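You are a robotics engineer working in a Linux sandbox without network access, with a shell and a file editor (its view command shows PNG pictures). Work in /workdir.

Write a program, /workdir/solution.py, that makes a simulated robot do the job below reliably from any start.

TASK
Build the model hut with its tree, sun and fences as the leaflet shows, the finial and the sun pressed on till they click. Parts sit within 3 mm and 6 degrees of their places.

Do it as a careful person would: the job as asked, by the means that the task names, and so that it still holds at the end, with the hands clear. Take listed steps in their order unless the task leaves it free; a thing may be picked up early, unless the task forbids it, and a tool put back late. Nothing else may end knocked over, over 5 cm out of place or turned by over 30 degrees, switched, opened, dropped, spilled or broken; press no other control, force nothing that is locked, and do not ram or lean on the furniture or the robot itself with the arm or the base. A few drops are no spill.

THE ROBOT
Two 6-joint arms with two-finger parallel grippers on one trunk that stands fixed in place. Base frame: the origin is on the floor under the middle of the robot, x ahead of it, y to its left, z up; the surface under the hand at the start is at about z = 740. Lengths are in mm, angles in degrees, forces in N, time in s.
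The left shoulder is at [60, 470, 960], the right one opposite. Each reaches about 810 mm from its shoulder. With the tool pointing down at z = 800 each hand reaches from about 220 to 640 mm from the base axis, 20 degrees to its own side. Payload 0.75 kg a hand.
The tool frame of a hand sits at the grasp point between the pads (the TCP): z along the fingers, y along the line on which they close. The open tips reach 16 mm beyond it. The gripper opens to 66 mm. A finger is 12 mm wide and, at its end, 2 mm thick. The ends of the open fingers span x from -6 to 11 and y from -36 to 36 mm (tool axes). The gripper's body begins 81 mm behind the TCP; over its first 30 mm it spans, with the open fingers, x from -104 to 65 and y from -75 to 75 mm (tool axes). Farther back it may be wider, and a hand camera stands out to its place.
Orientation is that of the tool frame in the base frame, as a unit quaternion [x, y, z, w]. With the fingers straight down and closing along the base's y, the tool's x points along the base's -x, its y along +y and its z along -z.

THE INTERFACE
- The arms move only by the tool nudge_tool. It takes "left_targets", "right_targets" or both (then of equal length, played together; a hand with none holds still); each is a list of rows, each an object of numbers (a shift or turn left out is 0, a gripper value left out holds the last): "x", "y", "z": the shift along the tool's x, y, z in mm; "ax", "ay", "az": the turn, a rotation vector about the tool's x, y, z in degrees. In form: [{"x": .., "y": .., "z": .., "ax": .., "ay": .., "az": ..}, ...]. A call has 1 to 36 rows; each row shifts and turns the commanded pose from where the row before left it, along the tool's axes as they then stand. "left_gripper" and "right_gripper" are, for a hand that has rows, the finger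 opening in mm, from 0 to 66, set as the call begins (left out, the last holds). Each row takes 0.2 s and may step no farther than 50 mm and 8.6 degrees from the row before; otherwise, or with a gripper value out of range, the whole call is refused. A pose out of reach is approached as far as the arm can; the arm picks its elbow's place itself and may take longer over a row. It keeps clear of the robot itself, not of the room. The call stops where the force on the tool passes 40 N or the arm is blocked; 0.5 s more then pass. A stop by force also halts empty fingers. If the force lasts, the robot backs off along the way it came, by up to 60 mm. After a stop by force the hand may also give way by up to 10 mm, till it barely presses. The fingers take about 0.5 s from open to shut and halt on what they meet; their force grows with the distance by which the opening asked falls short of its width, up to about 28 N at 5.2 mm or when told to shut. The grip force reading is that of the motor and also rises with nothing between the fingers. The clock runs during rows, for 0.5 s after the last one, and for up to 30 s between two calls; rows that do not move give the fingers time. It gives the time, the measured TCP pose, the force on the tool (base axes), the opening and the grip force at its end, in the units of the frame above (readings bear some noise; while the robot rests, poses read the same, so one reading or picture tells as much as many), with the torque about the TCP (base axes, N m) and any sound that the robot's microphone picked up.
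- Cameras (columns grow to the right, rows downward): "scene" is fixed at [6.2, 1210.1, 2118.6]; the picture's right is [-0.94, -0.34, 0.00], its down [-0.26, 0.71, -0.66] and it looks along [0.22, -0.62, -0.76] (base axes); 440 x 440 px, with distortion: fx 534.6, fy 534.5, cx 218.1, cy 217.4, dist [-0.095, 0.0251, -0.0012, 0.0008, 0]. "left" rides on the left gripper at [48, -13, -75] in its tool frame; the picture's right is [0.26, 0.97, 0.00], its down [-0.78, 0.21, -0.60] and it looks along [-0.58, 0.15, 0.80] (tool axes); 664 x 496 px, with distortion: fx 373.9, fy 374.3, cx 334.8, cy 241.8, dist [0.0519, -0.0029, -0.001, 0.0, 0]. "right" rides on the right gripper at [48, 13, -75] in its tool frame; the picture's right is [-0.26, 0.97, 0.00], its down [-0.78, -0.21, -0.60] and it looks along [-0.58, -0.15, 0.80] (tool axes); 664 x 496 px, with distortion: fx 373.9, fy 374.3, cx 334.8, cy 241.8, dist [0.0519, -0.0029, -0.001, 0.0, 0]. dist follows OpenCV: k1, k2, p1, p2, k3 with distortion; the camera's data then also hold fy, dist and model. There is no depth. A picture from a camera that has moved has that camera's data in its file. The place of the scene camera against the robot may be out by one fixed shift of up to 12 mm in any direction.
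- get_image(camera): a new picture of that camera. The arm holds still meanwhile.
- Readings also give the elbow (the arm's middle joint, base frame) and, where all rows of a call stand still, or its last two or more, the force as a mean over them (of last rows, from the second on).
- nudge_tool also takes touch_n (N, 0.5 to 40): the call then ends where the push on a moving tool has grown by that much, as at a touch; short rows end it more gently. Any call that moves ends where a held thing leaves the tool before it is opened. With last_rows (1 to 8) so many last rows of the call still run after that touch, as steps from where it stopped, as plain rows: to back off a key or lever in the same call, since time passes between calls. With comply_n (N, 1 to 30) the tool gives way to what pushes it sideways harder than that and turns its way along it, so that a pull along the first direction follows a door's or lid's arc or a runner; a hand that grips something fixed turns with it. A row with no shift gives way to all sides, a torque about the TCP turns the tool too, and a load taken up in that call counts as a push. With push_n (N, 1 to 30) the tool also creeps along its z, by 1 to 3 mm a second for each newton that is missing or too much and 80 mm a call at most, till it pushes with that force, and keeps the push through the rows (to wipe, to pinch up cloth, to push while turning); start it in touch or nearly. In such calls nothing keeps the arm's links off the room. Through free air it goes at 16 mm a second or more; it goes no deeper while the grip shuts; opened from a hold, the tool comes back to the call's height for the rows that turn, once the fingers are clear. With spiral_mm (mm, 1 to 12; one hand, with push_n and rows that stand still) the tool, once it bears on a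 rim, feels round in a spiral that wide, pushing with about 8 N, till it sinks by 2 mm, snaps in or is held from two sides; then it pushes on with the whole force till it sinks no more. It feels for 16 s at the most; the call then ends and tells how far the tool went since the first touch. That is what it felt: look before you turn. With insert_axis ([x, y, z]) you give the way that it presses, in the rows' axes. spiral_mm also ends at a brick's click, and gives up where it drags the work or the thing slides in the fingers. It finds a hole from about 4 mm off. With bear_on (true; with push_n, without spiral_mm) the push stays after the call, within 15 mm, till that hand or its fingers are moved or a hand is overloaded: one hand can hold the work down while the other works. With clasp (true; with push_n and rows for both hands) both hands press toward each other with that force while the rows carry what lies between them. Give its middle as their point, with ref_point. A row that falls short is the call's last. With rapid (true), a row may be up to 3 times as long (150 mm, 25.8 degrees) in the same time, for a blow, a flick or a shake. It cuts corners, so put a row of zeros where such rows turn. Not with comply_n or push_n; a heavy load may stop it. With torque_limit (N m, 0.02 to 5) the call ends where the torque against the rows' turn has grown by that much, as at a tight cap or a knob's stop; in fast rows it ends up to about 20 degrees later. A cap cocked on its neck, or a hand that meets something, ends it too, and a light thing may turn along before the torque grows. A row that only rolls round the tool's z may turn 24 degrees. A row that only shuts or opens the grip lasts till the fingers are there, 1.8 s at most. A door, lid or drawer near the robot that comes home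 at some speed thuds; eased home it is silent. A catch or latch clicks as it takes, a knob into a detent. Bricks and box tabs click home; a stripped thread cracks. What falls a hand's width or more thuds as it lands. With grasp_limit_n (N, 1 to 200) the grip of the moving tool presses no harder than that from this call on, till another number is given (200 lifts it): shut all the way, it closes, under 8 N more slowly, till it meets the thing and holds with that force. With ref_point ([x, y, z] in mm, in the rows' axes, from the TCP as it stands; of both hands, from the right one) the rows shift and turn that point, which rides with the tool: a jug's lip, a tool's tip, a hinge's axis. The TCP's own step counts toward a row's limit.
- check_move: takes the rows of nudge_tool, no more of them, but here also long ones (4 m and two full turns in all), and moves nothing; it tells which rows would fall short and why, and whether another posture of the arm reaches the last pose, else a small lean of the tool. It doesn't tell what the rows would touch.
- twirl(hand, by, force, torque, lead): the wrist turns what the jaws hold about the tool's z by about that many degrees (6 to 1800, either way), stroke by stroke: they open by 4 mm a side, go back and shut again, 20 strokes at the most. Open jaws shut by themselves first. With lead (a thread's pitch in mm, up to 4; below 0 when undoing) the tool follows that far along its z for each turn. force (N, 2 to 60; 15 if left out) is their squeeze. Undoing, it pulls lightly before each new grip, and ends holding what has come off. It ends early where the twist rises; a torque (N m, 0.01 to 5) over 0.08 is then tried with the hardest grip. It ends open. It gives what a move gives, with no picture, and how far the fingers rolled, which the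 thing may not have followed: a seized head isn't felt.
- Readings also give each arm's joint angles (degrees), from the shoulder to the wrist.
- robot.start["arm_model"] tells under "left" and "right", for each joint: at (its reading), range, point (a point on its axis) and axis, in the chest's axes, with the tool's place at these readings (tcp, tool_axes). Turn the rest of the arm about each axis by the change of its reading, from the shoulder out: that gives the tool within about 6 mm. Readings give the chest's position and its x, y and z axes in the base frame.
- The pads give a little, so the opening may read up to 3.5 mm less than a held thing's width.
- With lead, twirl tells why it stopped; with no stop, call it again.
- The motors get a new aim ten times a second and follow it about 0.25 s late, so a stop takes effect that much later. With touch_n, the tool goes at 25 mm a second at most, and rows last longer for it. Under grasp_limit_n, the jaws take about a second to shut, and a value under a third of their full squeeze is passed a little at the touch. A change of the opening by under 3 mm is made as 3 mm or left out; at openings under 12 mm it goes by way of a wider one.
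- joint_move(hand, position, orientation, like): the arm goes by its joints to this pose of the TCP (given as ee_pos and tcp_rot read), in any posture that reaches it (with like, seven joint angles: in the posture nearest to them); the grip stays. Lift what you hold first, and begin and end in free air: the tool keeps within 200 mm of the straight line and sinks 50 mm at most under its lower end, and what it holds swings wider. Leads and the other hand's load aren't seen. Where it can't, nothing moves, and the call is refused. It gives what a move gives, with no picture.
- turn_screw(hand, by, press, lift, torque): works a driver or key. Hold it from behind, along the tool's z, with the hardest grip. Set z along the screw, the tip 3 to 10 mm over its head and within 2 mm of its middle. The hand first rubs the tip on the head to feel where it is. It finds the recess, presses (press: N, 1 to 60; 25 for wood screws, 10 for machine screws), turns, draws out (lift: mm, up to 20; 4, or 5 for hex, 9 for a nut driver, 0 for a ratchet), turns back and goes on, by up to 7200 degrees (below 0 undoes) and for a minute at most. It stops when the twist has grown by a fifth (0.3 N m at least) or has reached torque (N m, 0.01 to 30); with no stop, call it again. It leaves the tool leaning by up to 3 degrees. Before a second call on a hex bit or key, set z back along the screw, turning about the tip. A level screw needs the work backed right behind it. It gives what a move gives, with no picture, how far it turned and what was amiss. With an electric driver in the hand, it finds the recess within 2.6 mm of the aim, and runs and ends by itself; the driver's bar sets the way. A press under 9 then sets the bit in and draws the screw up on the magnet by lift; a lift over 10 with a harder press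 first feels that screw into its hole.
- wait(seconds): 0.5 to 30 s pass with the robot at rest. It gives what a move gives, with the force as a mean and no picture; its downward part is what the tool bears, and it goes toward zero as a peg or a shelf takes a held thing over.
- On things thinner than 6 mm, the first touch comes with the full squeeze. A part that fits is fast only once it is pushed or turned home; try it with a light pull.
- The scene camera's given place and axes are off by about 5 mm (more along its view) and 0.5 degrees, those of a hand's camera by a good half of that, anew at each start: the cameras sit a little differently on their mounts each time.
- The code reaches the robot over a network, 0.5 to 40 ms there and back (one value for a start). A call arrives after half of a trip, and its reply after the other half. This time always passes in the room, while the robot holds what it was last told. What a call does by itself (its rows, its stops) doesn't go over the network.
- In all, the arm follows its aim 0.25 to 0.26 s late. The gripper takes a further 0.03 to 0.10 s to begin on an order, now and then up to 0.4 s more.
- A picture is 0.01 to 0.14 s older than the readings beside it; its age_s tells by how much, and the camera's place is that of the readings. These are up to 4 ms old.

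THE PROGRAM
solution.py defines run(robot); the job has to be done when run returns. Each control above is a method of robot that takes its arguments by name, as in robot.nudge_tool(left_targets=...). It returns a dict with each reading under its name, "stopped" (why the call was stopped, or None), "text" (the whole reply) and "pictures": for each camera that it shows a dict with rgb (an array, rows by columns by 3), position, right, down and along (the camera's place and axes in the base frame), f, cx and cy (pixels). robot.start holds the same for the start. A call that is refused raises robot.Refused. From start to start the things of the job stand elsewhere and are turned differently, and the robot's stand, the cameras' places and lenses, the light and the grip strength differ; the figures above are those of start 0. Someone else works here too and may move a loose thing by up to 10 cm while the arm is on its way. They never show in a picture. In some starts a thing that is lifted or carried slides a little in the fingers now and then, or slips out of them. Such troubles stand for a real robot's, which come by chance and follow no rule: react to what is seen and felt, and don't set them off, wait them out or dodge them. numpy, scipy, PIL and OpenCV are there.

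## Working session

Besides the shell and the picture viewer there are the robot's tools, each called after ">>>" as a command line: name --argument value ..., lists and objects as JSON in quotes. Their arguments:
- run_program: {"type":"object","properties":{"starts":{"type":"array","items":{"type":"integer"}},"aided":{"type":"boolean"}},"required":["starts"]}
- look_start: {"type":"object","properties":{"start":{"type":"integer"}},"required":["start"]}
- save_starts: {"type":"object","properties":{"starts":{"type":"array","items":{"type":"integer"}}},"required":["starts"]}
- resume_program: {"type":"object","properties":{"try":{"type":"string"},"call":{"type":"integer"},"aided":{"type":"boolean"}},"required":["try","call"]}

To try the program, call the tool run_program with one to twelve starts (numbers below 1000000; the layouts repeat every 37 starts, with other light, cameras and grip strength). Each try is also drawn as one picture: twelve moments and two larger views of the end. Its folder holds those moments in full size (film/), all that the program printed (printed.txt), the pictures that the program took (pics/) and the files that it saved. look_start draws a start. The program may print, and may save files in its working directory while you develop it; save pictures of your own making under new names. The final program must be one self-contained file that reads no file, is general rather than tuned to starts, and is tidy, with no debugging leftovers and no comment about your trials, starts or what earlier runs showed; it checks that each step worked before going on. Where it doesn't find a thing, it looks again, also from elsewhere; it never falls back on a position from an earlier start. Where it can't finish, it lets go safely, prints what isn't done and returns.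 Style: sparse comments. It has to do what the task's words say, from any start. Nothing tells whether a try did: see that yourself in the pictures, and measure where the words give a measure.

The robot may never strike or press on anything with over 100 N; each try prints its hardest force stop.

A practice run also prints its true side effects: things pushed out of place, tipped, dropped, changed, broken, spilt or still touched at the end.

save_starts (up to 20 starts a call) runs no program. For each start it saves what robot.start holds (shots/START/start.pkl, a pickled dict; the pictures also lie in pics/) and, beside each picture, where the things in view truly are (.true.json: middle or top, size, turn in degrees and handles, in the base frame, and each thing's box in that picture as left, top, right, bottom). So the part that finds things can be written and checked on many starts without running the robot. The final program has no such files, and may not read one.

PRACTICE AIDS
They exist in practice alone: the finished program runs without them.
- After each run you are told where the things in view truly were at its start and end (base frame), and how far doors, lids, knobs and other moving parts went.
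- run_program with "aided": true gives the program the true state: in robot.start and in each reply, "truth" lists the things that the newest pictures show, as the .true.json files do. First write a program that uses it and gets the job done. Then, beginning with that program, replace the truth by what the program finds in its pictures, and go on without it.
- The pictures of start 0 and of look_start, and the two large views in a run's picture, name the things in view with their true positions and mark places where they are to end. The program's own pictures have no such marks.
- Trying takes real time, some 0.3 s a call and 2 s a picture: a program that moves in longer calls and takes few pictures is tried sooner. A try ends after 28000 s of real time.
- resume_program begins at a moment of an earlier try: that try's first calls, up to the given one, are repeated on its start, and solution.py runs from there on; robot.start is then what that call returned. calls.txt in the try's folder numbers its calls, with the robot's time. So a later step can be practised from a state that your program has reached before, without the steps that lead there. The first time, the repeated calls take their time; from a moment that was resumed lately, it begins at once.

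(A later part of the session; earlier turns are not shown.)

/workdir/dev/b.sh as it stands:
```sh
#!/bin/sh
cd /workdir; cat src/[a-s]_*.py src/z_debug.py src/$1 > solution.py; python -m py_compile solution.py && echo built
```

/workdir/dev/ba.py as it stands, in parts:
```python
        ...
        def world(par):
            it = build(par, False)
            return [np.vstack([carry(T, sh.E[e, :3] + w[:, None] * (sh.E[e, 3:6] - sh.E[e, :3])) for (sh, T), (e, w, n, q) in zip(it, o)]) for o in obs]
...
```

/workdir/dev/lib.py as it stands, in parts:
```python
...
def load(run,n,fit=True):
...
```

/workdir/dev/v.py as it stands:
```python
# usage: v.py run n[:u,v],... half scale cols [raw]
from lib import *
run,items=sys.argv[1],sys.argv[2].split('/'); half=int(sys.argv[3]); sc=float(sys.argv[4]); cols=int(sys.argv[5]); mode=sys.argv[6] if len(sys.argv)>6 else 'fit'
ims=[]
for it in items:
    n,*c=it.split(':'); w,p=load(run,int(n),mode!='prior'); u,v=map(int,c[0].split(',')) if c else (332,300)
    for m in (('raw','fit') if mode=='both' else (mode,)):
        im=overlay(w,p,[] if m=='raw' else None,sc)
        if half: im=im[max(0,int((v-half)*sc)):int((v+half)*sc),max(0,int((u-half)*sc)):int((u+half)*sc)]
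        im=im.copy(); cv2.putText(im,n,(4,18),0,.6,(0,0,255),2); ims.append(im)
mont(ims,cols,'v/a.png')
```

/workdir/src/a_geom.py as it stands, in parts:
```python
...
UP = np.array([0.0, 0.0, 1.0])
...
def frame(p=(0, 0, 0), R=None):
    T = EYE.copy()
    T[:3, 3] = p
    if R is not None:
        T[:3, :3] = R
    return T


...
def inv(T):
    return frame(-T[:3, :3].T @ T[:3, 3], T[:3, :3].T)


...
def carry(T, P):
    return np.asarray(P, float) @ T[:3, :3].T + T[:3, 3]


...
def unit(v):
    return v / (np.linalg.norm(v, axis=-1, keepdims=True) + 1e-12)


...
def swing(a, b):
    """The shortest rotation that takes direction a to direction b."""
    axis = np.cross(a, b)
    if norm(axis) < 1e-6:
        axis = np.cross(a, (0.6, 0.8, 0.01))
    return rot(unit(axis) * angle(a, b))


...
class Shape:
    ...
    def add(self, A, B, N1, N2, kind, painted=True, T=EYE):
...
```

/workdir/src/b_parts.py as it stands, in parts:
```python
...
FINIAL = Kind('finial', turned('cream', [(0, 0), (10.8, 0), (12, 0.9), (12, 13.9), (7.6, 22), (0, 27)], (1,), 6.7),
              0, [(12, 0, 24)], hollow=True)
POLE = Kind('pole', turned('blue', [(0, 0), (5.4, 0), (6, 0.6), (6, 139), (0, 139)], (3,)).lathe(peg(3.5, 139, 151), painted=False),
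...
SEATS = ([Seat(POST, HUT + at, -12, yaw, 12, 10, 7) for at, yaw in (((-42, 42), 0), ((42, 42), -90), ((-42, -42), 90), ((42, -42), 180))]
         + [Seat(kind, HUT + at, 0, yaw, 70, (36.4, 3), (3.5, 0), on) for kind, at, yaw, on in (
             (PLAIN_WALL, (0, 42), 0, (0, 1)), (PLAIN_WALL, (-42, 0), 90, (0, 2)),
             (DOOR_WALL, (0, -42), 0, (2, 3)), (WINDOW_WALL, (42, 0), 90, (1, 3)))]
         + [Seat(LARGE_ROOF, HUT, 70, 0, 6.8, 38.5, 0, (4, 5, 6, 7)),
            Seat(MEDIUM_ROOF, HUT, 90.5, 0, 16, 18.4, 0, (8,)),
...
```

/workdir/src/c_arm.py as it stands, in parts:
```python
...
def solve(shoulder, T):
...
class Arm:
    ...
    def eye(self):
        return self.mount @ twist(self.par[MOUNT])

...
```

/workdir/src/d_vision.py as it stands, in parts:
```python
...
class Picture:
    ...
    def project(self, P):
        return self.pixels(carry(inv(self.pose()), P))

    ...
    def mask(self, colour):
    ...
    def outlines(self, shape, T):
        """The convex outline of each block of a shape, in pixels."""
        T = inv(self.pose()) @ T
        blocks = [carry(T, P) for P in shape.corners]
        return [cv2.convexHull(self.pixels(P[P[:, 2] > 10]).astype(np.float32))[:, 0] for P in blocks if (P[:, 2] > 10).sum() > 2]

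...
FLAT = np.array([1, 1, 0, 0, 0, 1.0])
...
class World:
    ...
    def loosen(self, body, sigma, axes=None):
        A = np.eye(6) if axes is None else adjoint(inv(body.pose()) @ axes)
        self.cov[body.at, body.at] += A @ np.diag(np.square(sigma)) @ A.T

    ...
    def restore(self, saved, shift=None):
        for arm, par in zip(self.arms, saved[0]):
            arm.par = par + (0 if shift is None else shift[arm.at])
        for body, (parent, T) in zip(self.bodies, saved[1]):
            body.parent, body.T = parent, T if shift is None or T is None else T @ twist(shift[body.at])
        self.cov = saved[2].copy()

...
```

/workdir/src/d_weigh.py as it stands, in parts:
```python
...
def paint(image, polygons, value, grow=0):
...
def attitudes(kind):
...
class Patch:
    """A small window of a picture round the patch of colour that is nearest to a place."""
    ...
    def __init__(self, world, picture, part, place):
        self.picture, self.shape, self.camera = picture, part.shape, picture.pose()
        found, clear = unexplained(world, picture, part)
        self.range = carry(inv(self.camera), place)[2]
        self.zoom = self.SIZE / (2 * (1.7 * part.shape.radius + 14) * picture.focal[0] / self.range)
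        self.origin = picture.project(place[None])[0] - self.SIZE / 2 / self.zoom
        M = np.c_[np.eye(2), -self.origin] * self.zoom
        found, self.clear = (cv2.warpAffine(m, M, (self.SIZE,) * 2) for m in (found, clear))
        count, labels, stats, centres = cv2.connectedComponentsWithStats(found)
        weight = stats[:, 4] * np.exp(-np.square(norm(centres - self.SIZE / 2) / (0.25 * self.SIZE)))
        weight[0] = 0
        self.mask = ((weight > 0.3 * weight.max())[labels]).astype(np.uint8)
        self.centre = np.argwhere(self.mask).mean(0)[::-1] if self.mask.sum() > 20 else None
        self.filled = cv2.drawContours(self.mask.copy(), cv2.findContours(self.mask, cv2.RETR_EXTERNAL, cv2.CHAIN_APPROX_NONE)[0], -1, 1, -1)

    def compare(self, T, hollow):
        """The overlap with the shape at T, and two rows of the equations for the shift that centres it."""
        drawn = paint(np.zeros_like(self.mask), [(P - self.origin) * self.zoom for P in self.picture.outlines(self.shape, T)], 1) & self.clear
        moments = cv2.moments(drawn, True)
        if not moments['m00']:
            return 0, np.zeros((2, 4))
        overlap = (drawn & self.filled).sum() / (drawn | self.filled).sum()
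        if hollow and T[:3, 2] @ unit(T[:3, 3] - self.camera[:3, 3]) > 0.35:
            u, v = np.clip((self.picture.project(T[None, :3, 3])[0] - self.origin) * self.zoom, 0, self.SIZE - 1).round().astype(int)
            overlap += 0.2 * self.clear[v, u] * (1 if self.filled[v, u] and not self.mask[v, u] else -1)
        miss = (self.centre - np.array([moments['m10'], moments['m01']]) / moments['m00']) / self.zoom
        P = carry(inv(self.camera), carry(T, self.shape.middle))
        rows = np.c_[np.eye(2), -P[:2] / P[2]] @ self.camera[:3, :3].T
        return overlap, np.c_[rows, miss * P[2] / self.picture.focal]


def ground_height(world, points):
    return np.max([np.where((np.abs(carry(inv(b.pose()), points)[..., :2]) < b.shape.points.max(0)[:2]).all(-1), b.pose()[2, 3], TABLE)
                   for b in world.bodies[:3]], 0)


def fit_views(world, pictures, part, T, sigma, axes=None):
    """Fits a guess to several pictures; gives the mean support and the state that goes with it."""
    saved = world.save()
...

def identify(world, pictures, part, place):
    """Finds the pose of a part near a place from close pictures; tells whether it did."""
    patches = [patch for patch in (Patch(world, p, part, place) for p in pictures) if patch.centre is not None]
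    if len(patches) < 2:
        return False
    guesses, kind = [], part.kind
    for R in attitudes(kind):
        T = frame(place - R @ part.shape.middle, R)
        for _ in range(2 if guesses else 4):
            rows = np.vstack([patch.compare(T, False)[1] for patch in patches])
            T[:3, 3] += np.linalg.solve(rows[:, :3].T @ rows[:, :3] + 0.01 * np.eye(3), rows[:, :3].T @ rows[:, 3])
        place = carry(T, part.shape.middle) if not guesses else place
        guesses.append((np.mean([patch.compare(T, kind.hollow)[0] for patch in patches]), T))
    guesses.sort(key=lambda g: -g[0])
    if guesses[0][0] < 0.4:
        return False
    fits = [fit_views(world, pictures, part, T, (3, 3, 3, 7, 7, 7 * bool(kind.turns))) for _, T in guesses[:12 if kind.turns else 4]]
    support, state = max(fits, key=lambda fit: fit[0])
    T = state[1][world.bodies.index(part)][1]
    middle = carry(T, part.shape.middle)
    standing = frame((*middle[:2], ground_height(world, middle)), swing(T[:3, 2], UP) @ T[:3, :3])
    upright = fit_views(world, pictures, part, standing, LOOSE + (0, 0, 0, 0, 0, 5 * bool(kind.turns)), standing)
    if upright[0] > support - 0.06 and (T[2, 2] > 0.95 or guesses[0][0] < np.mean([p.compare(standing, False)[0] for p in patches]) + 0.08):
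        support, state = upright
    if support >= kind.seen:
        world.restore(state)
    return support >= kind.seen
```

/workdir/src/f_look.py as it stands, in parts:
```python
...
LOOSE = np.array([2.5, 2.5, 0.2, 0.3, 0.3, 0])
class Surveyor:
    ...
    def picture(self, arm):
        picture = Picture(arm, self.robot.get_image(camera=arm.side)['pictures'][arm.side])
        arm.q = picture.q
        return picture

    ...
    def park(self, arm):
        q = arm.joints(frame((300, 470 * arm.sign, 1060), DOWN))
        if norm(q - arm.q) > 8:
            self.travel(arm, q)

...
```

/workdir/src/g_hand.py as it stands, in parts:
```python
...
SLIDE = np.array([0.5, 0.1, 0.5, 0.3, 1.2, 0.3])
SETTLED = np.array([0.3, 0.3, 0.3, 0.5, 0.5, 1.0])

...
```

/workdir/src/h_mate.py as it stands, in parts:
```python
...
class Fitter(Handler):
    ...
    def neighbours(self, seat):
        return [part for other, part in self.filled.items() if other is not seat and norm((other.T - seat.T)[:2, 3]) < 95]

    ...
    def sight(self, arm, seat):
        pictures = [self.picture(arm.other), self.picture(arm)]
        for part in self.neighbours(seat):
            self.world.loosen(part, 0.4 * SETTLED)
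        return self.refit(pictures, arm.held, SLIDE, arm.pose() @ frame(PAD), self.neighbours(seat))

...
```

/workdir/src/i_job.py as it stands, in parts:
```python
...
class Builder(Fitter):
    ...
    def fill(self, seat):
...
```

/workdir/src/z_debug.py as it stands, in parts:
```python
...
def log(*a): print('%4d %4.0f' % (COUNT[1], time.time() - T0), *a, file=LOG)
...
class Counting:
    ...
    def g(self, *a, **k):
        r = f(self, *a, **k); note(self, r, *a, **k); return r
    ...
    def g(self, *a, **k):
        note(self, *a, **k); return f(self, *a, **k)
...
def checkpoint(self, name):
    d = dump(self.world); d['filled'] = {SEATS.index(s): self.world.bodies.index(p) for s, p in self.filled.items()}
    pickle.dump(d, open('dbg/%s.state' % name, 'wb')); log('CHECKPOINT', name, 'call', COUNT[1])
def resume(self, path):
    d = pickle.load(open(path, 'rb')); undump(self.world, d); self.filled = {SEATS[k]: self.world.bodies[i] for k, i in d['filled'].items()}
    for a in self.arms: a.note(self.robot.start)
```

```bash
cd /workdir && python - <<'E'
import re
p='src/d_weigh.py'; s=open(p).read()
old=s[s.index("        self.filled = cv2.drawContours"):s.index("def ground_height")]
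new='''        self.filled = cv2.drawContours(self.mask.copy(), cv2.findContours(self.mask, cv2.RETR_EXTERNAL, cv2.CHAIN_APPROX_NONE)[0], -1, 1, -1)
        bright = cv2.warpAffine(picture.smooth.max(2), M, (self.SIZE,) * 2) * cv2.erode(self.filled, np.ones((3, 3)))
        around = cv2.morphologyEx(bright, cv2.MORPH_CLOSE, cv2.getStructuringElement(cv2.MORPH_ELLIPSE, (15, 15)))
        self.dark = cv2.GaussianBlur((1 - (bright + 5) / (around + 5)) * (bright > 0), (0, 0), 1.5)

    def hole(self, T):
        """How well a dark spot bears out the hole under a part at T; 0 if the hole faces away."""
        facing = T[:3, 2] @ unit(T[:3, 3] - self.camera[:3, 3])
        u, v = np.clip((self.picture.project(T[None, :3, 3])[0] - self.origin) * self.zoom, 0, self.SIZE - 1).round().astype(int)
        return np.clip(2.5 * facing, 0, 1) * self.clear[v, u] * (min(self.dark[v, u], 0.35) - 0.1)

    def compare(self, T):
        """The overlap with the shape at T, and two rows of the equations for the shift that centres it."""
        drawn = paint(np.zeros_like(self.mask), [(P - self.origin) * self.zoom for P in self.picture.outlines(self.shape, T)], 1) & self.clear
        moments = cv2.moments(drawn, True)
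        if not moments['m00']:
            return 0, np.zeros((2, 4))
        overlap = (drawn & self.filled).sum() / (drawn | self.filled).sum()
        miss = (self.centre - np.array([moments['m10'], moments['m01']]) / moments['m00']) / self.zoom
        P = carry(inv(self.camera), carry(T, self.shape.middle))
        rows = np.c_[np.eye(2), -P[:2] / P[2]] @ self.camera[:3, :3].T
        return overlap, np.c_[rows, miss * P[2] / self.picture.focal]


'''
s=s.replace(old,new)
old=s[s.index("def identify"):]
new='''def identify(world, pictures, part, place):
    """Finds the pose of a part near a place from close pictures; tells whether it did."""
    patches = [patch for patch in (Patch(world, p, part, place) for p in pictures) if patch.centre is not None]
    if len(patches) < 2:
        return False
    guesses, kind = [], part.kind

    def likeness(T):
        return np.mean([patch.compare(T)[0] + kind.hollow * patch.hole(T) for patch in patches])

    def rated(T, sigma, axes=None, bonus=0.0):
        support, state = fit_views(world, pictures, part, T, sigma, axes)
        T = state[1][world.bodies.index(part)][1]
        return support + likeness(T) + bonus, support, state, T

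    for R in attitudes(kind):
        T = frame(place - R @ part.shape.middle, R)
        for _ in range(2 if guesses else 4):
            rows = np.vstack([patch.compare(T)[1] for patch in patches])
            T[:3, 3] += np.linalg.solve(rows[:, :3].T @ rows[:, :3] + 0.01 * np.eye(3), rows[:, :3].T @ rows[:, 3])
        place = carry(T, part.shape.middle) if not guesses else place
        guesses.append((likeness(T), T))
    guesses.sort(key=lambda g: -g[0])
    if guesses[0][0] < 0.4:
        return False
    fits = [rated(T, (3, 3, 3, 7, 7, 7 * bool(kind.turns))) for _, T in guesses[:12 if kind.turns else 4]]
    T = max(fits, key=lambda fit: fit[0])[3]
    middle = carry(T, part.shape.middle)
    standing = frame((*middle[:2], ground_height(world, middle) - part.shape.points[:, 2].min()), swing(T[:3, 2], UP) @ T[:3, :3])
    fits.append(rated(standing, LOOSE + (0, 0, 0, 0, 0, 5 * bool(kind.turns)), standing, 0.08))
    _, support, state, _ = max(fits, key=lambda fit: fit[0])
    if support >= kind.seen:
        world.restore(state)
    return support >= kind.seen
'''
s=s.replace(old,new); open(p,'w').write(s)
E
grep -n "EXAMINE" runs/012*/log.txt | cut -c1-150; python dev/ex.py
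```

```text
013_start13 small crown True [ 549.9 -507.6  765. ] yaw -144.8 tilt 179.1 [ 549.76 -507.71  751.32] 3.3s
013_start0 small crown True [ 671.1 -197.3  743.8] yaw -0.2 tilt 5.1 [ 670.01 -197.85  757.35] 3.5s
013_start0 sun True [494.8 308.7 762.2] yaw 1.2 tilt 112.8 [494.89 294.79 756.31] 3.5s
013_start13 sun True [364.  532.4 768.8] yaw -34.4 tilt 151.4 [366.92 539.05 755.47] 3.6s
```

View /workdir/v/a.png

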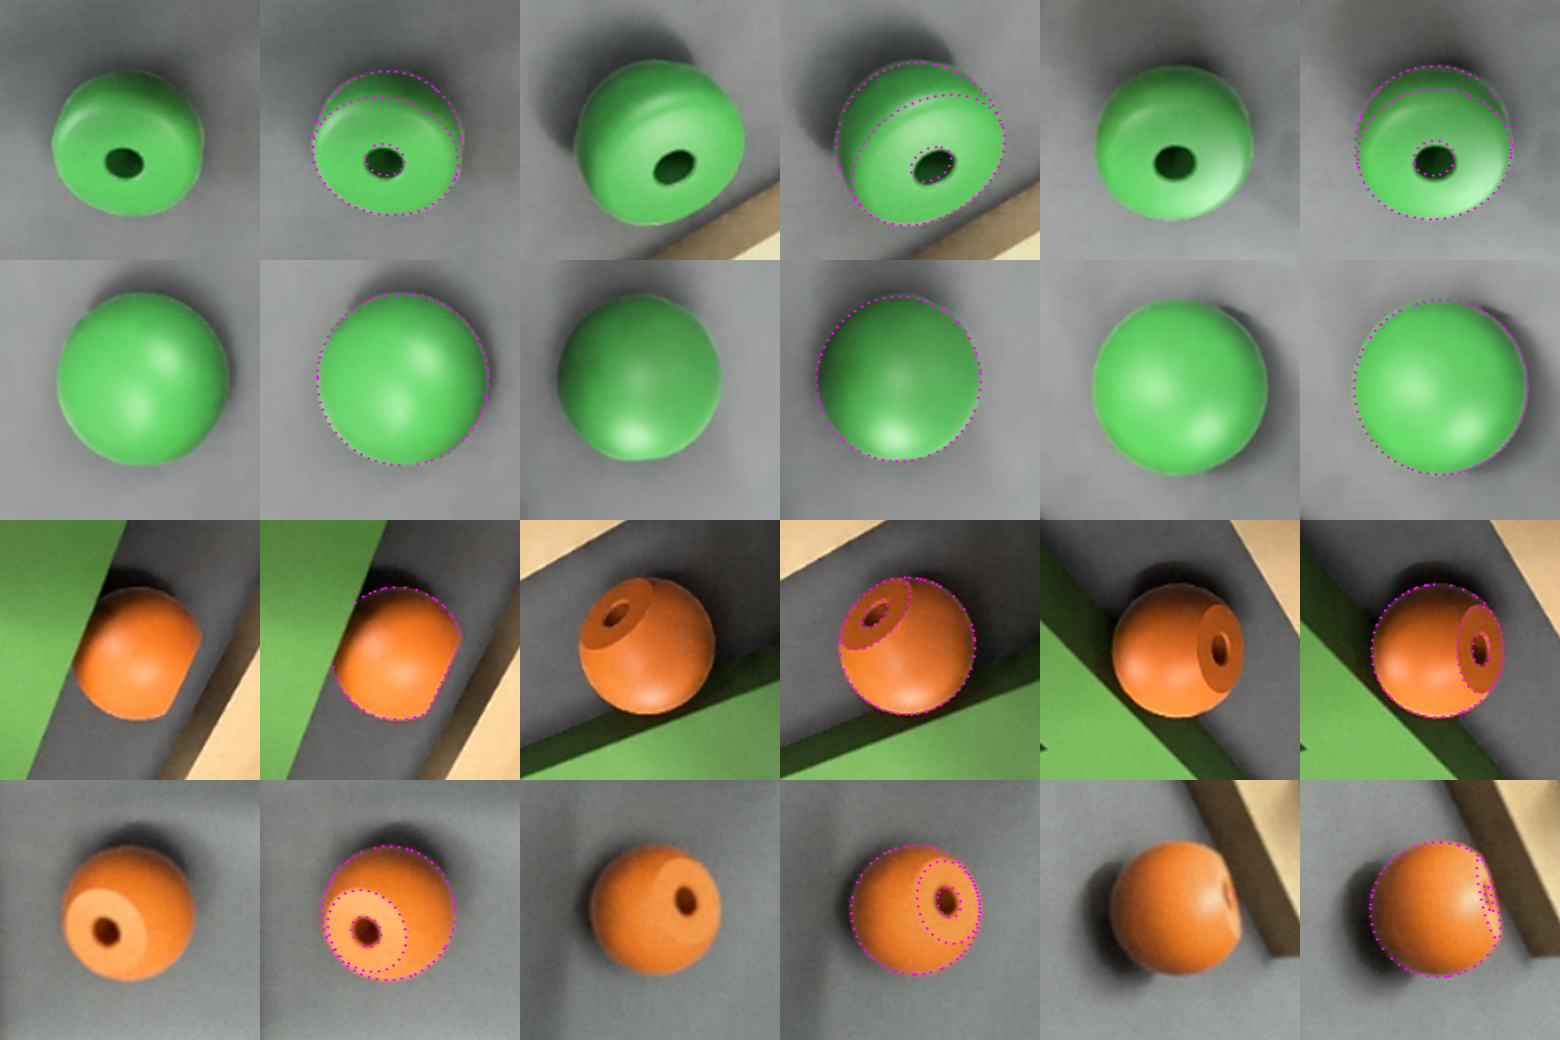

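```bash
cd /workdir && python - <<'E'
def sub(p,a,b):
    s=open(p).read(); assert a in s,(p,a); open(p,'w').write(s.replace(a,b))
sub('src/b_parts.py',"0, [(12, 0, 24)], hollow=True)","0, [(15, 0, 24)], hollow=True)")
sub('src/d_weigh.py',"fits.append(rated(standing, LOOSE + (0, 0, 0, 0, 0, 5 * bool(kind.turns)), standing, 0.08))","fits.append(rated(standing, LOOSE + (0, 0, 1, 0, 0, 5 * bool(kind.turns)), standing, 0.08))")
sub('src/h_mate.py',"""        for part in self.neighbours(seat):
            self.world.loosen(part, 0.4 * SETTLED)
""","""        self.world.loosen(self.lawn, NUDGED)
        for part in self.neighbours(seat):
            self.world.loosen(part, 0.4 * SETTLED)
""")
sub('src/g_hand.py',"SETTLED = np","NUDGED = FLAT * (0.4, 0.4, 0, 0, 0, 0.15)\nSETTLED = np")
E
cat > src/t_res.py <<'E'
def run(robot):
    h = Builder(Counting(robot)); w = h.world
    try:
        COUNT[1] = 395
        resume(h, '/workdir/runs/013_start0/dbg/seat11.state')
        w.parts[11].sure = w.parts[18].sure = False
        for k, seat in list(enumerate(SEATS))[11:]:
            checkpoint(h, 'seat%d' % k)
            h.fill(seat)
        for a in h.arms: h.park(a)
    except Exception:
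        log(traceback.format_exc()); print(traceback.format_exc()[-300:])
E
python dev/ex.py; dev/b.sh t_res.py
```

```text
013_start13 small crown True [ 549.9 -507.6  765. ] yaw -144.8 tilt 179.1 [ 549.76 -507.71  751.32] 3.9s
013_start0 small crown True [ 670.4 -197.7  743.3] yaw -0.1 tilt 0.0 [ 670.42 -197.75  756.93] 3.7s
013_start0 sun True [494.8 308.7 762.2] yaw 1.2 tilt 112.8 [494.89 294.79 756.31] 2.8s
013_start13 sun True [364.  532.4 768.8] yaw -34.4 tilt 151.4 [366.92 539.05 755.47] 3.7s
built
```

>>> resume_program --try "013_start0" --call 395

```text
start 0: the program crashed; ended at 732 s after 0 calls; force stops 0; side effects: none; picture: runs/014_start0/film.png
truly, at the start (base frame, mm): model lawn middle [465.0, 174.0, 753.0], turned 0.0 degrees; grooved corner post middle [354.0, 531.0, 789.0], turned -90.0 degrees; grooved corner post middle [354.0, 475.0, 789.0], turned -90.0 degrees; grooved corner post middle [354.0, 419.0, 789.0], turned -90.0 degrees; grooved corner post middle [353.0, 363.0, 789.0], turned -90.0 degrees; door wall middle [492.0, 501.0, 783.0], turned -90.0 degrees; window wall middle [491.0, 391.0, 783.0], turned -90.0 degrees; plain wall middle [567.0, 500.0, 783.0], turned -90.0 degrees; plain wall middle [566.0, 390.0, 783.0], turned -90.0 degrees; picket fence middle [420.0, 502.0, 770.0], turned -90.0 degrees; picket fence middle [419.0, 392.0, 770.0], turned -90.0 degrees; large roof tier middle [532.0, -151.0, 772.0], turned -93.0 degrees; medium roof tier middle [379.0, -135.0, 776.0], turned -93.0 degrees; small roof tier middle [339.0, -323.0, 773.0], turned -145.0 degrees; tree trunk middle [443.0, -292.0, 801.0], turned -93.0 degrees; large tree crown middle [501.0, -284.0, 769.0], turned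 -93.0 degrees
truly, at the end (base frame, mm): model lawn middle [419.0, 177.0, 753.0], turned 1.0 degrees; grooved corner post middle [440.0, 154.0, 795.0], turned 91.0 degrees; grooved corner post middle [356.0, 152.0, 795.0], turned 1.0 degrees; grooved corner post middle [439.0, 238.0, 795.0], turned -179.0 degrees; grooved corner post middle [355.0, 237.0, 795.0], turned -89.0 degrees; door wall middle [398.0, 153.0, 801.0], turned 1.0 degrees; window wall middle [440.0, 196.0, 801.0], turned -89.0 degrees; plain wall middle [355.0, 195.0, 801.0], turned -89.0 degrees; plain wall middle [396.0, 238.0, 801.0], turned -180.0 degrees; picket fence middle [420.0, 502.0, 770.0], turned -90.0 degrees; picket fence middle [419.0, 392.0, 770.0], turned -90.0 degrees; large roof tier middle [398.0, 195.0, 850.0], turned 15.0 degrees; medium roof tier middle [398.0, 194.0, 875.0], turned -178.0 degrees; small roof tier middle [398.0, 194.0, 897.0], turned 37.0 degrees; tree trunk middle [441.0, -293.0, 801.0], turned -93.0 degrees; large tree crown middle [500.0, -285.0, 769.0], turned -93.0 degrees
Traceback (most recent call last):
  File "solution.py", line 2047, in run
    h = Builder(Counting(robot)); w = h.world
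  File "solution.py", line 1792, in __init__
    super().__init__(robot)
    ~~~~~~~~~~~~~~~~^^^^^^^
  File "solution.py", line 1524, in __init__
    self.robot, self.world = robot, World(robot)
                                    ~~~~~^^^^^^^
  File "solution.py", line 825, in __init__
    self.arms = [Arm(side, robot, slice(k * n, (k + 1) * n)) for k, side in enumerate(('left', 'right'))]
                 ~~~^^^^^^^^^^^^^^^^^^^^^^^^^^^^^^^^^^^^^^^^
  File "solution.py", line 483, in __init__
    self.mount = inv(self.reading) @ camera_pose(robot.start['pictures'][side])
                                                 ~~~~~~~~~~~~~~~~~~~~~~~^^^^^^
KeyError: 'left'
```

```bash
cd /workdir && cat >> src/z_debug.py <<'E'
def resumed(robot, run, name, call):
    c = Counting(robot); d = pickle.load(open('/workdir/runs/%s/dbg/%s.state' % (run, name), 'rb'))
    c.start = pickle.load(open('/workdir/shots/0/start.pkl', 'rb')); h = Builder(c); c.start = robot.start
    COUNT[1] = call; resume(h, '/workdir/runs/%s/dbg/%s.state' % (run, name)); return h
E
python - <<'E'
s=open('/workdir/src/t_res.py').read()
s=s.replace("h = Builder(Counting(robot)); w = h.world","h = resumed(robot, '013_start0', 'seat11', 395); w = h.world").replace("        COUNT[1] = 395\n        resume(h, '/workdir/runs/013_start0/dbg/seat11.state')\n","")
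open('/workdir/src/t_res.py','w').write(s)
E
dev/b.sh t_res.py
```

```text
built
```

>>> resume_program --try "013_start0" --call 395

```text
start 0: the program ran to its end; ended at 841 s after 75 calls; force stops 0; side effects: hut finial is still touched; picture: runs/015_start0/film.png
truly, at the start (base frame, mm): model lawn middle [465.0, 174.0, 753.0], turned 0.0 degrees; grooved corner post middle [354.0, 531.0, 789.0], turned -90.0 degrees; grooved corner post middle [354.0, 475.0, 789.0], turned -90.0 degrees; grooved corner post middle [354.0, 419.0, 789.0], turned -90.0 degrees; grooved corner post middle [353.0, 363.0, 789.0], turned -90.0 degrees; door wall middle [492.0, 501.0, 783.0], turned -90.0 degrees; window wall middle [491.0, 391.0, 783.0], turned -90.0 degrees; plain wall middle [567.0, 500.0, 783.0], turned -90.0 degrees; plain wall middle [566.0, 390.0, 783.0], turned -90.0 degrees; picket fence middle [420.0, 502.0, 770.0], turned -90.0 degrees; picket fence middle [419.0, 392.0, 770.0], turned -90.0 degrees; large roof tier middle [532.0, -151.0, 772.0], turned -93.0 degrees; medium roof tier middle [379.0, -135.0, 776.0], turned -93.0 degrees; small roof tier middle [339.0, -323.0, 773.0], turned -145.0 degrees; tree trunk middle [443.0, -292.0, 801.0], turned -93.0 degrees; large tree crown middle [501.0, -284.0, 769.0], turned -93.0 degrees
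truly, at the end (base frame, mm): model lawn middle [419.0, 177.0, 753.0], turned 1.0 degrees; grooved corner post middle [440.0, 153.0, 795.0], turned 91.0 degrees; grooved corner post middle [356.0, 152.0, 795.0], turned 1.0 degrees; grooved corner post middle [439.0, 237.0, 795.0], turned -179.0 degrees; grooved corner post middle [355.0, 237.0, 795.0], turned -89.0 degrees; plain wall middle [396.0, 237.0, 801.0], turned -180.0 degrees; picket fence middle [420.0, 502.0, 770.0], turned -90.0 degrees; picket fence middle [419.0, 392.0, 770.0], turned -90.0 degrees; large roof tier middle [398.0, 194.0, 850.0], turned 15.0 degrees; medium roof tier middle [398.0, 194.0, 875.0], turned -178.0 degrees; small roof tier middle [397.0, 194.0, 897.0], turned 37.0 degrees; tree trunk middle [441.0, -293.0, 801.0], turned -93.0 degrees; small tree crown middle [661.0, -204.0, 753.0], turned 107.0 degrees; sun pole middle [529.0, 446.0, 821.0], turned -90.0 degrees; roof finial middle [397.0, 194.0, 913.0], turned 45.0 degrees; wooden sun middle [486.0, 294.0, 756.0], turned -47.0 degrees
on.py", line 2006, in g
    r = f(self, *a, **k); note(self, r, *a, **k); return r
  File "solution.py", line 1899, in mate
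    entries = self.entries(arm, seat, grasp.end)
  File "solution.py", line 1825, in entries
    raise Trouble('no room for the hand')
<run_path>.Trouble: no room for the hand
```

```bash
cd /workdir && cut -c1-220 runs/015_start0/log.txt | head -90; tail -5 runs/015_start0/calls.txt | cut -c1-300
```

```text
 395    0 CHECKPOINT seat11 call 395
 395    1 TAKE finial right cost 1.5 lean 0 [ 0.  0. 15.] 24 40 40 from [ 455.1 -238.8  758. ] yaw -3 tilt 0.0 to [320.   0. 740.]
 398    7    pic 1 r tra:77 fin:87
 405   14    pic 2 r tra:66 fin:50
 405   14    pic 2 r tra:66 fin:24
 405   14  held 22.6 [-0.09 -0.   -0.05 -0.07 -0.18 -0.17]
 407   20    pic 3 r law:34 tra:100 fin:94
 414   27    pic 4 r law:34 tra:100 fin:100
 414   27  set down
 414   28 TAKE finial left cost 1.3 lean 10 [ 0.  0. 15.] 24 40 40 from [319.3  -0.3 740.5] yaw 60 tilt 0.1 to [407. 199. 900.]
 417   34    pic 5 l tra:96 fin:96
 425   40    pic 6 l tra:30 fin:66
 425   40    pic 6 l tra:30 fin:64
 425   40  held 22.9 [-0.44 -0.07 -0.66 -0.29 -2.48  0.17]
 429   53    pic 7 r tra:100 fin:82 lr:58 mr:31 sr:87
 429   54    pic 8 l law:98 tra:100 tra:100 fin:68 lr:90 mr:41 sr:72
 429   55    pic 7 r tra:100 fin:15 lr:58 mr:54 sr:88
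 429   55    pic 8 l law:98 tra:100 tra:100 fin:68 lr:89 mr:53 sr:72
 429   55  sight 0.75 hold [ -3.79   0.09 -21.37] rel [-3.19 -2.01 40.44 -0.78 -0.   -0.  ] sd [0.25 0.19 0.18 0.45 0.64 1.22] seat [ 1.39 -0.95  0.82]
 430   58     at [ 0.13 -0.25 21.68 -0.42  0.02 -0.  ] err [ 0.13 -0.25  1.78] F [0.7, -0.8, 3.9]
 431   59     at [ 0.43  0.16 20.72 -0.1  -0.09 -0.  ] err [0.43 0.16 0.82] F [1.1, -1.6, 3.6]
 432   59     at [-0.11 -0.5  16.79  0.05 -0.01 -0.  ] err [-0.11 -0.5  -0.11] F [1.3, -0.4, 3.4]
 433   60     at [-0.21 -0.4  16.59  0.05 -0.01 -0.  ] err [-0.21 -0.4  -0.31] F [1.0, -1.5, -0.6]
 434   61     at [-0.2  -0.1  16.38  0.05 -0.01 -0.  ] err [-0.2  -0.1  -0.52] F [6.1, -4.6, 0.1]
 435   61     at [-0.41  0.73 17.56  0.16  0.3   0.  ] err [-0.41  0.73  0.66] F [-1.7, 0.2, -4.1]
 436   62     at [ 0.95 -0.29 16.85 -0.28 -0.27 -0.  ] err [ 0.95 -0.29 -0.05] F [7.3, -5.9, 0.5]
 437   64     at [ 0.1  -0.43 13.64  0.27 -0.08 -0.  ] err [ 0.1  -0.43  0.74] F [2.5, -0.9, 4.8]
 438   66     at [-0.3   0.13  8.45  0.13 -0.16  0.  ] err [-0.3   0.13 -0.19] F [1.3, -2.0, 3.8]
 439   67     at [ 0.2  -0.16  4.33  0.18 -0.06 -0.  ] err [ 0.2  -0.16  0.33] F [1.7, -2.0, 3.3]
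 439   67  ENTER fin True [0.71 0.71] [0 0] [ 0.2  -0.16  4.33  0.18 -0.06 -0.  ]
 440   68     lead [-0.    0.75  0.6  -0.04  0.24  0.  ] err [-0.47  0.57 -1.53] F [3.7, -4.3, 15.2] [0.09, 0.25, 0.03] 22.9
 441   70     lead [-0.    1.32  1.04 -0.07  0.39  0.  ] err [-1.57  1.16 -1.61] F [8.6, -7.4, 8.9] [-0.04, 0.03, -0.01] 22.9
 442   71     lead [-0.    1.88  1.49 -0.09  0.58 -0.  ] err [-1.89  1.92 -4.2 ] F [0.6, -0.1, 13.2] [-0.29, -0.2, 0.01] 23.0
 443   73     lead [-0.    2.44  1.92 -0.12  0.68 -0.  ] err [-2.41  2.39 -4.94] F [5.6, -4.0, 9.9] [-0.27, -0.14, -0.01] 22.9
 444   74     lead [-0.    3.    2.36 -0.15  0.79  0.  ] err [-2.71  2.68 -5.35] F [9.6, -7.1, 17.4] [0.1, 0.14, 0.01] 22.9
 447   78  PRESS False [-3.04  2.48 -4.96  1.06  0.74 -0.  ]
 451   83    pic 9 r tra:99 fin:8 lr:61 mr:77 sr:75
 451   84    pic 10 l law:88 tra:96 fin:6 lr:54 mr:48 sr:23
 451   84    pic 9 r tra:99 fin:84 lr:59 mr:79 sr:77
 451   85    pic 10 l law:99 tra:96 fin:54 lr:54 mr:47 sr:27
 451   85  sight 0.69 hold [ -1.05   0.14 -16.32] rel [ 1.46 -0.9  42.98 -1.1  -1.15  0.  ] sd [1.05 0.41 0.24 0.79 1.4  1.7 ] seat [ 1.25 -0.97  0.92]
 452   86     at [ 1.41  1.33 20.51 -0.01 -0.46  0.  ] err [1.41 1.33 0.61] F [-0.6, 1.3, 1.1]
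 453   87     at [-0.37 -0.06 20.27  0.14 -0.02 -0.  ] err [-0.37 -0.06  0.37] F [-7.9, 6.4, -2.3]
 454   88     at [-0.11 -1.   16.6   0.   -0.09  0.  ] err [-0.11 -1.   -0.3 ] F [0.5, -2.1, 3.7]
 455   89     at [-0.47 -0.24 16.1  -0.09  0.3   0.  ] err [-0.47 -0.24 -0.8 ] F [2.3, -2.4, 0.3]
 456   90     at [-0.06  0.19 16.08  0.02  0.25  0.  ] err [-0.06  0.19 -0.82] F [3.8, -4.0, -2.8]
 457   90     at [ 0.06  0.21 16.27  0.09  0.11  0.  ] err [ 0.06  0.21 -0.63] F [2.1, -2.0, -3.5]
 458   91     at [ 0.06  0.21 16.57  0.09  0.11  0.  ] err [ 0.06  0.21 -0.33] F [3.2, -1.8, -2.7]
 459   92     at [ 0.42  0.8  13.61 -0.06 -0.33  0.  ] err [0.42 0.8  0.71] F [2.5, -1.0, 3.3]
 460   95     at [ 0.11 -0.31 10.5  -0.06 -0.32  0.  ] err [ 0.11 -0.31  1.9 ] F [2.0, -0.4, 5.0]
 461   98     at [ 0.93 -0.03  7.8  -0.12 -0.19  0.  ] err [ 0.93 -0.03  2.3 ] F [1.6, -1.2, 4.3]
 462  100     at [ 0.84 -0.33  5.9  -0.12 -0.19  0.  ] err [ 0.84 -0.33  1.9 ] F [0.1, -0.9, 3.0]
 462  100  ENTER fin True [0.71 0.71] [0 0] [ 0.84 -0.33  5.9  -0.12 -0.19  0.  ]
 463  102     lead [-0.    0.75  0.59 -0.04  0.18  0.  ] err [-0.17  0.69 -0.35] F [3.2, -2.6, 16.0] [0.21, 0.19, 0.03] 22.9
 464  103     lead [-0.    1.31  1.03 -0.07  0.31 -0.  ] err [-0.17  0.69 -0.35] F [3.9, -2.1, 18.6] [0.09, 0.26, 0.04] 22.9
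 465  105     lead [-0.    1.88  1.47 -0.1   0.44 -0.  ] err [-0.27  0.78 -0.45] F [4.9, -4.8, 20.8] [0.06, 0.13, 0.03] 22.9
 466  106     lead [-0.    2.44  1.91 -0.13  0.57 -0.  ] err [-0.47  0.98 -0.55] F [4.1, -2.8, 25.7] [-0.06, 0.11, 0.04] 22.9
 467  108     lead [-0.    3.    2.35 -0.16  0.71 -0.  ] err [-0.57  1.08 -0.55] F [5.2, -3.4, 34.5] [0.14, 0.17, -0.02] 22.9
 470  111  PRESS False [ 1.55 -0.51 -0.32 -0.08 -0.44  0.  ]
 470  111 Traceback (most recent call last):
  File "solution.py", line 2056, in run
    h.fill(seat)
    ~~~~~~^^^^^^
  File "solution.py", line 1957, in fill
    return self.mate(grasp.arm, seat, grasp)
           ~~~~~~~~~^^^^^^^^^^^^^^^^^^^^^^^^
  File "solution.py", line 2006, in g
    r = f(self, *a, **k); note(self, r, *a, **k); return r
  File "solution.py", line 1899, in mate
    entries = self.entries(arm, seat, grasp.end)
  File "solution.py", line 1825, in entries
    raise Trouble('no room for the hand')
<run_path>.Trouble: no room for the hand

466 837.7 s nudge_tool
467 838.6 s nudge_tool
468 839.3 s nudge_tool
469 840.0 s nudge_tool
470 840.7 s nudge_tool
```

```bash
cd /workdir && python - <<'E'
import json,glob
seen={}
for f in glob.glob('shots/*/pics/*.true.json'):
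    for t in json.load(open(f))['things']:
        if t['tilt']==0: seen.setdefault(t['name'],set()).add((tuple(t['size']),tuple(t['foot_top_z']),t['centre'][2]))
for k,v in seen.items(): print(k,v)
E
python dev/v.py 015_start0 7:332,240/9:332,240/8:332,260/10:332,260 130 2 4 both && echo ok
```

```text
model lawn {((300.0, 200.0, 26.0), (740.0, 766.0), 753.0)}
grooved corner post {((20.0, 20.0, 82.0), (748.0, 830.0), 789.0)}
door wall {((73.0, 6.0, 69.0), (748.0, 817.0), 783.0)}
window wall {((73.0, 6.0, 69.0), (748.0, 817.0), 783.0)}
plain wall {((73.0, 6.0, 69.0), (748.0, 817.0), 783.0)}
picket fence {((62.0, 6.0, 45.0), (748.0, 793.0), 770.0)}
large roof tier {((152.0, 152.0, 45.0), (750.0, 795.0), 772.0)}
medium roof tier {((141.0, 141.0, 37.0), (758.0, 795.0), 776.0)}
tree trunk {((18.0, 18.0, 111.0), (746.0, 857.0), 801.0)}
large tree crown {((56.0, 56.0, 22.0), (758.0, 780.0), 769.0)}
small roof tier {((103.0, 103.0, 35.0), (758.0, 793.0), 775.0)}
small tree crown {((42.0, 42.0, 27.0), (740.0, 767.0), 753.0)}
ok
```

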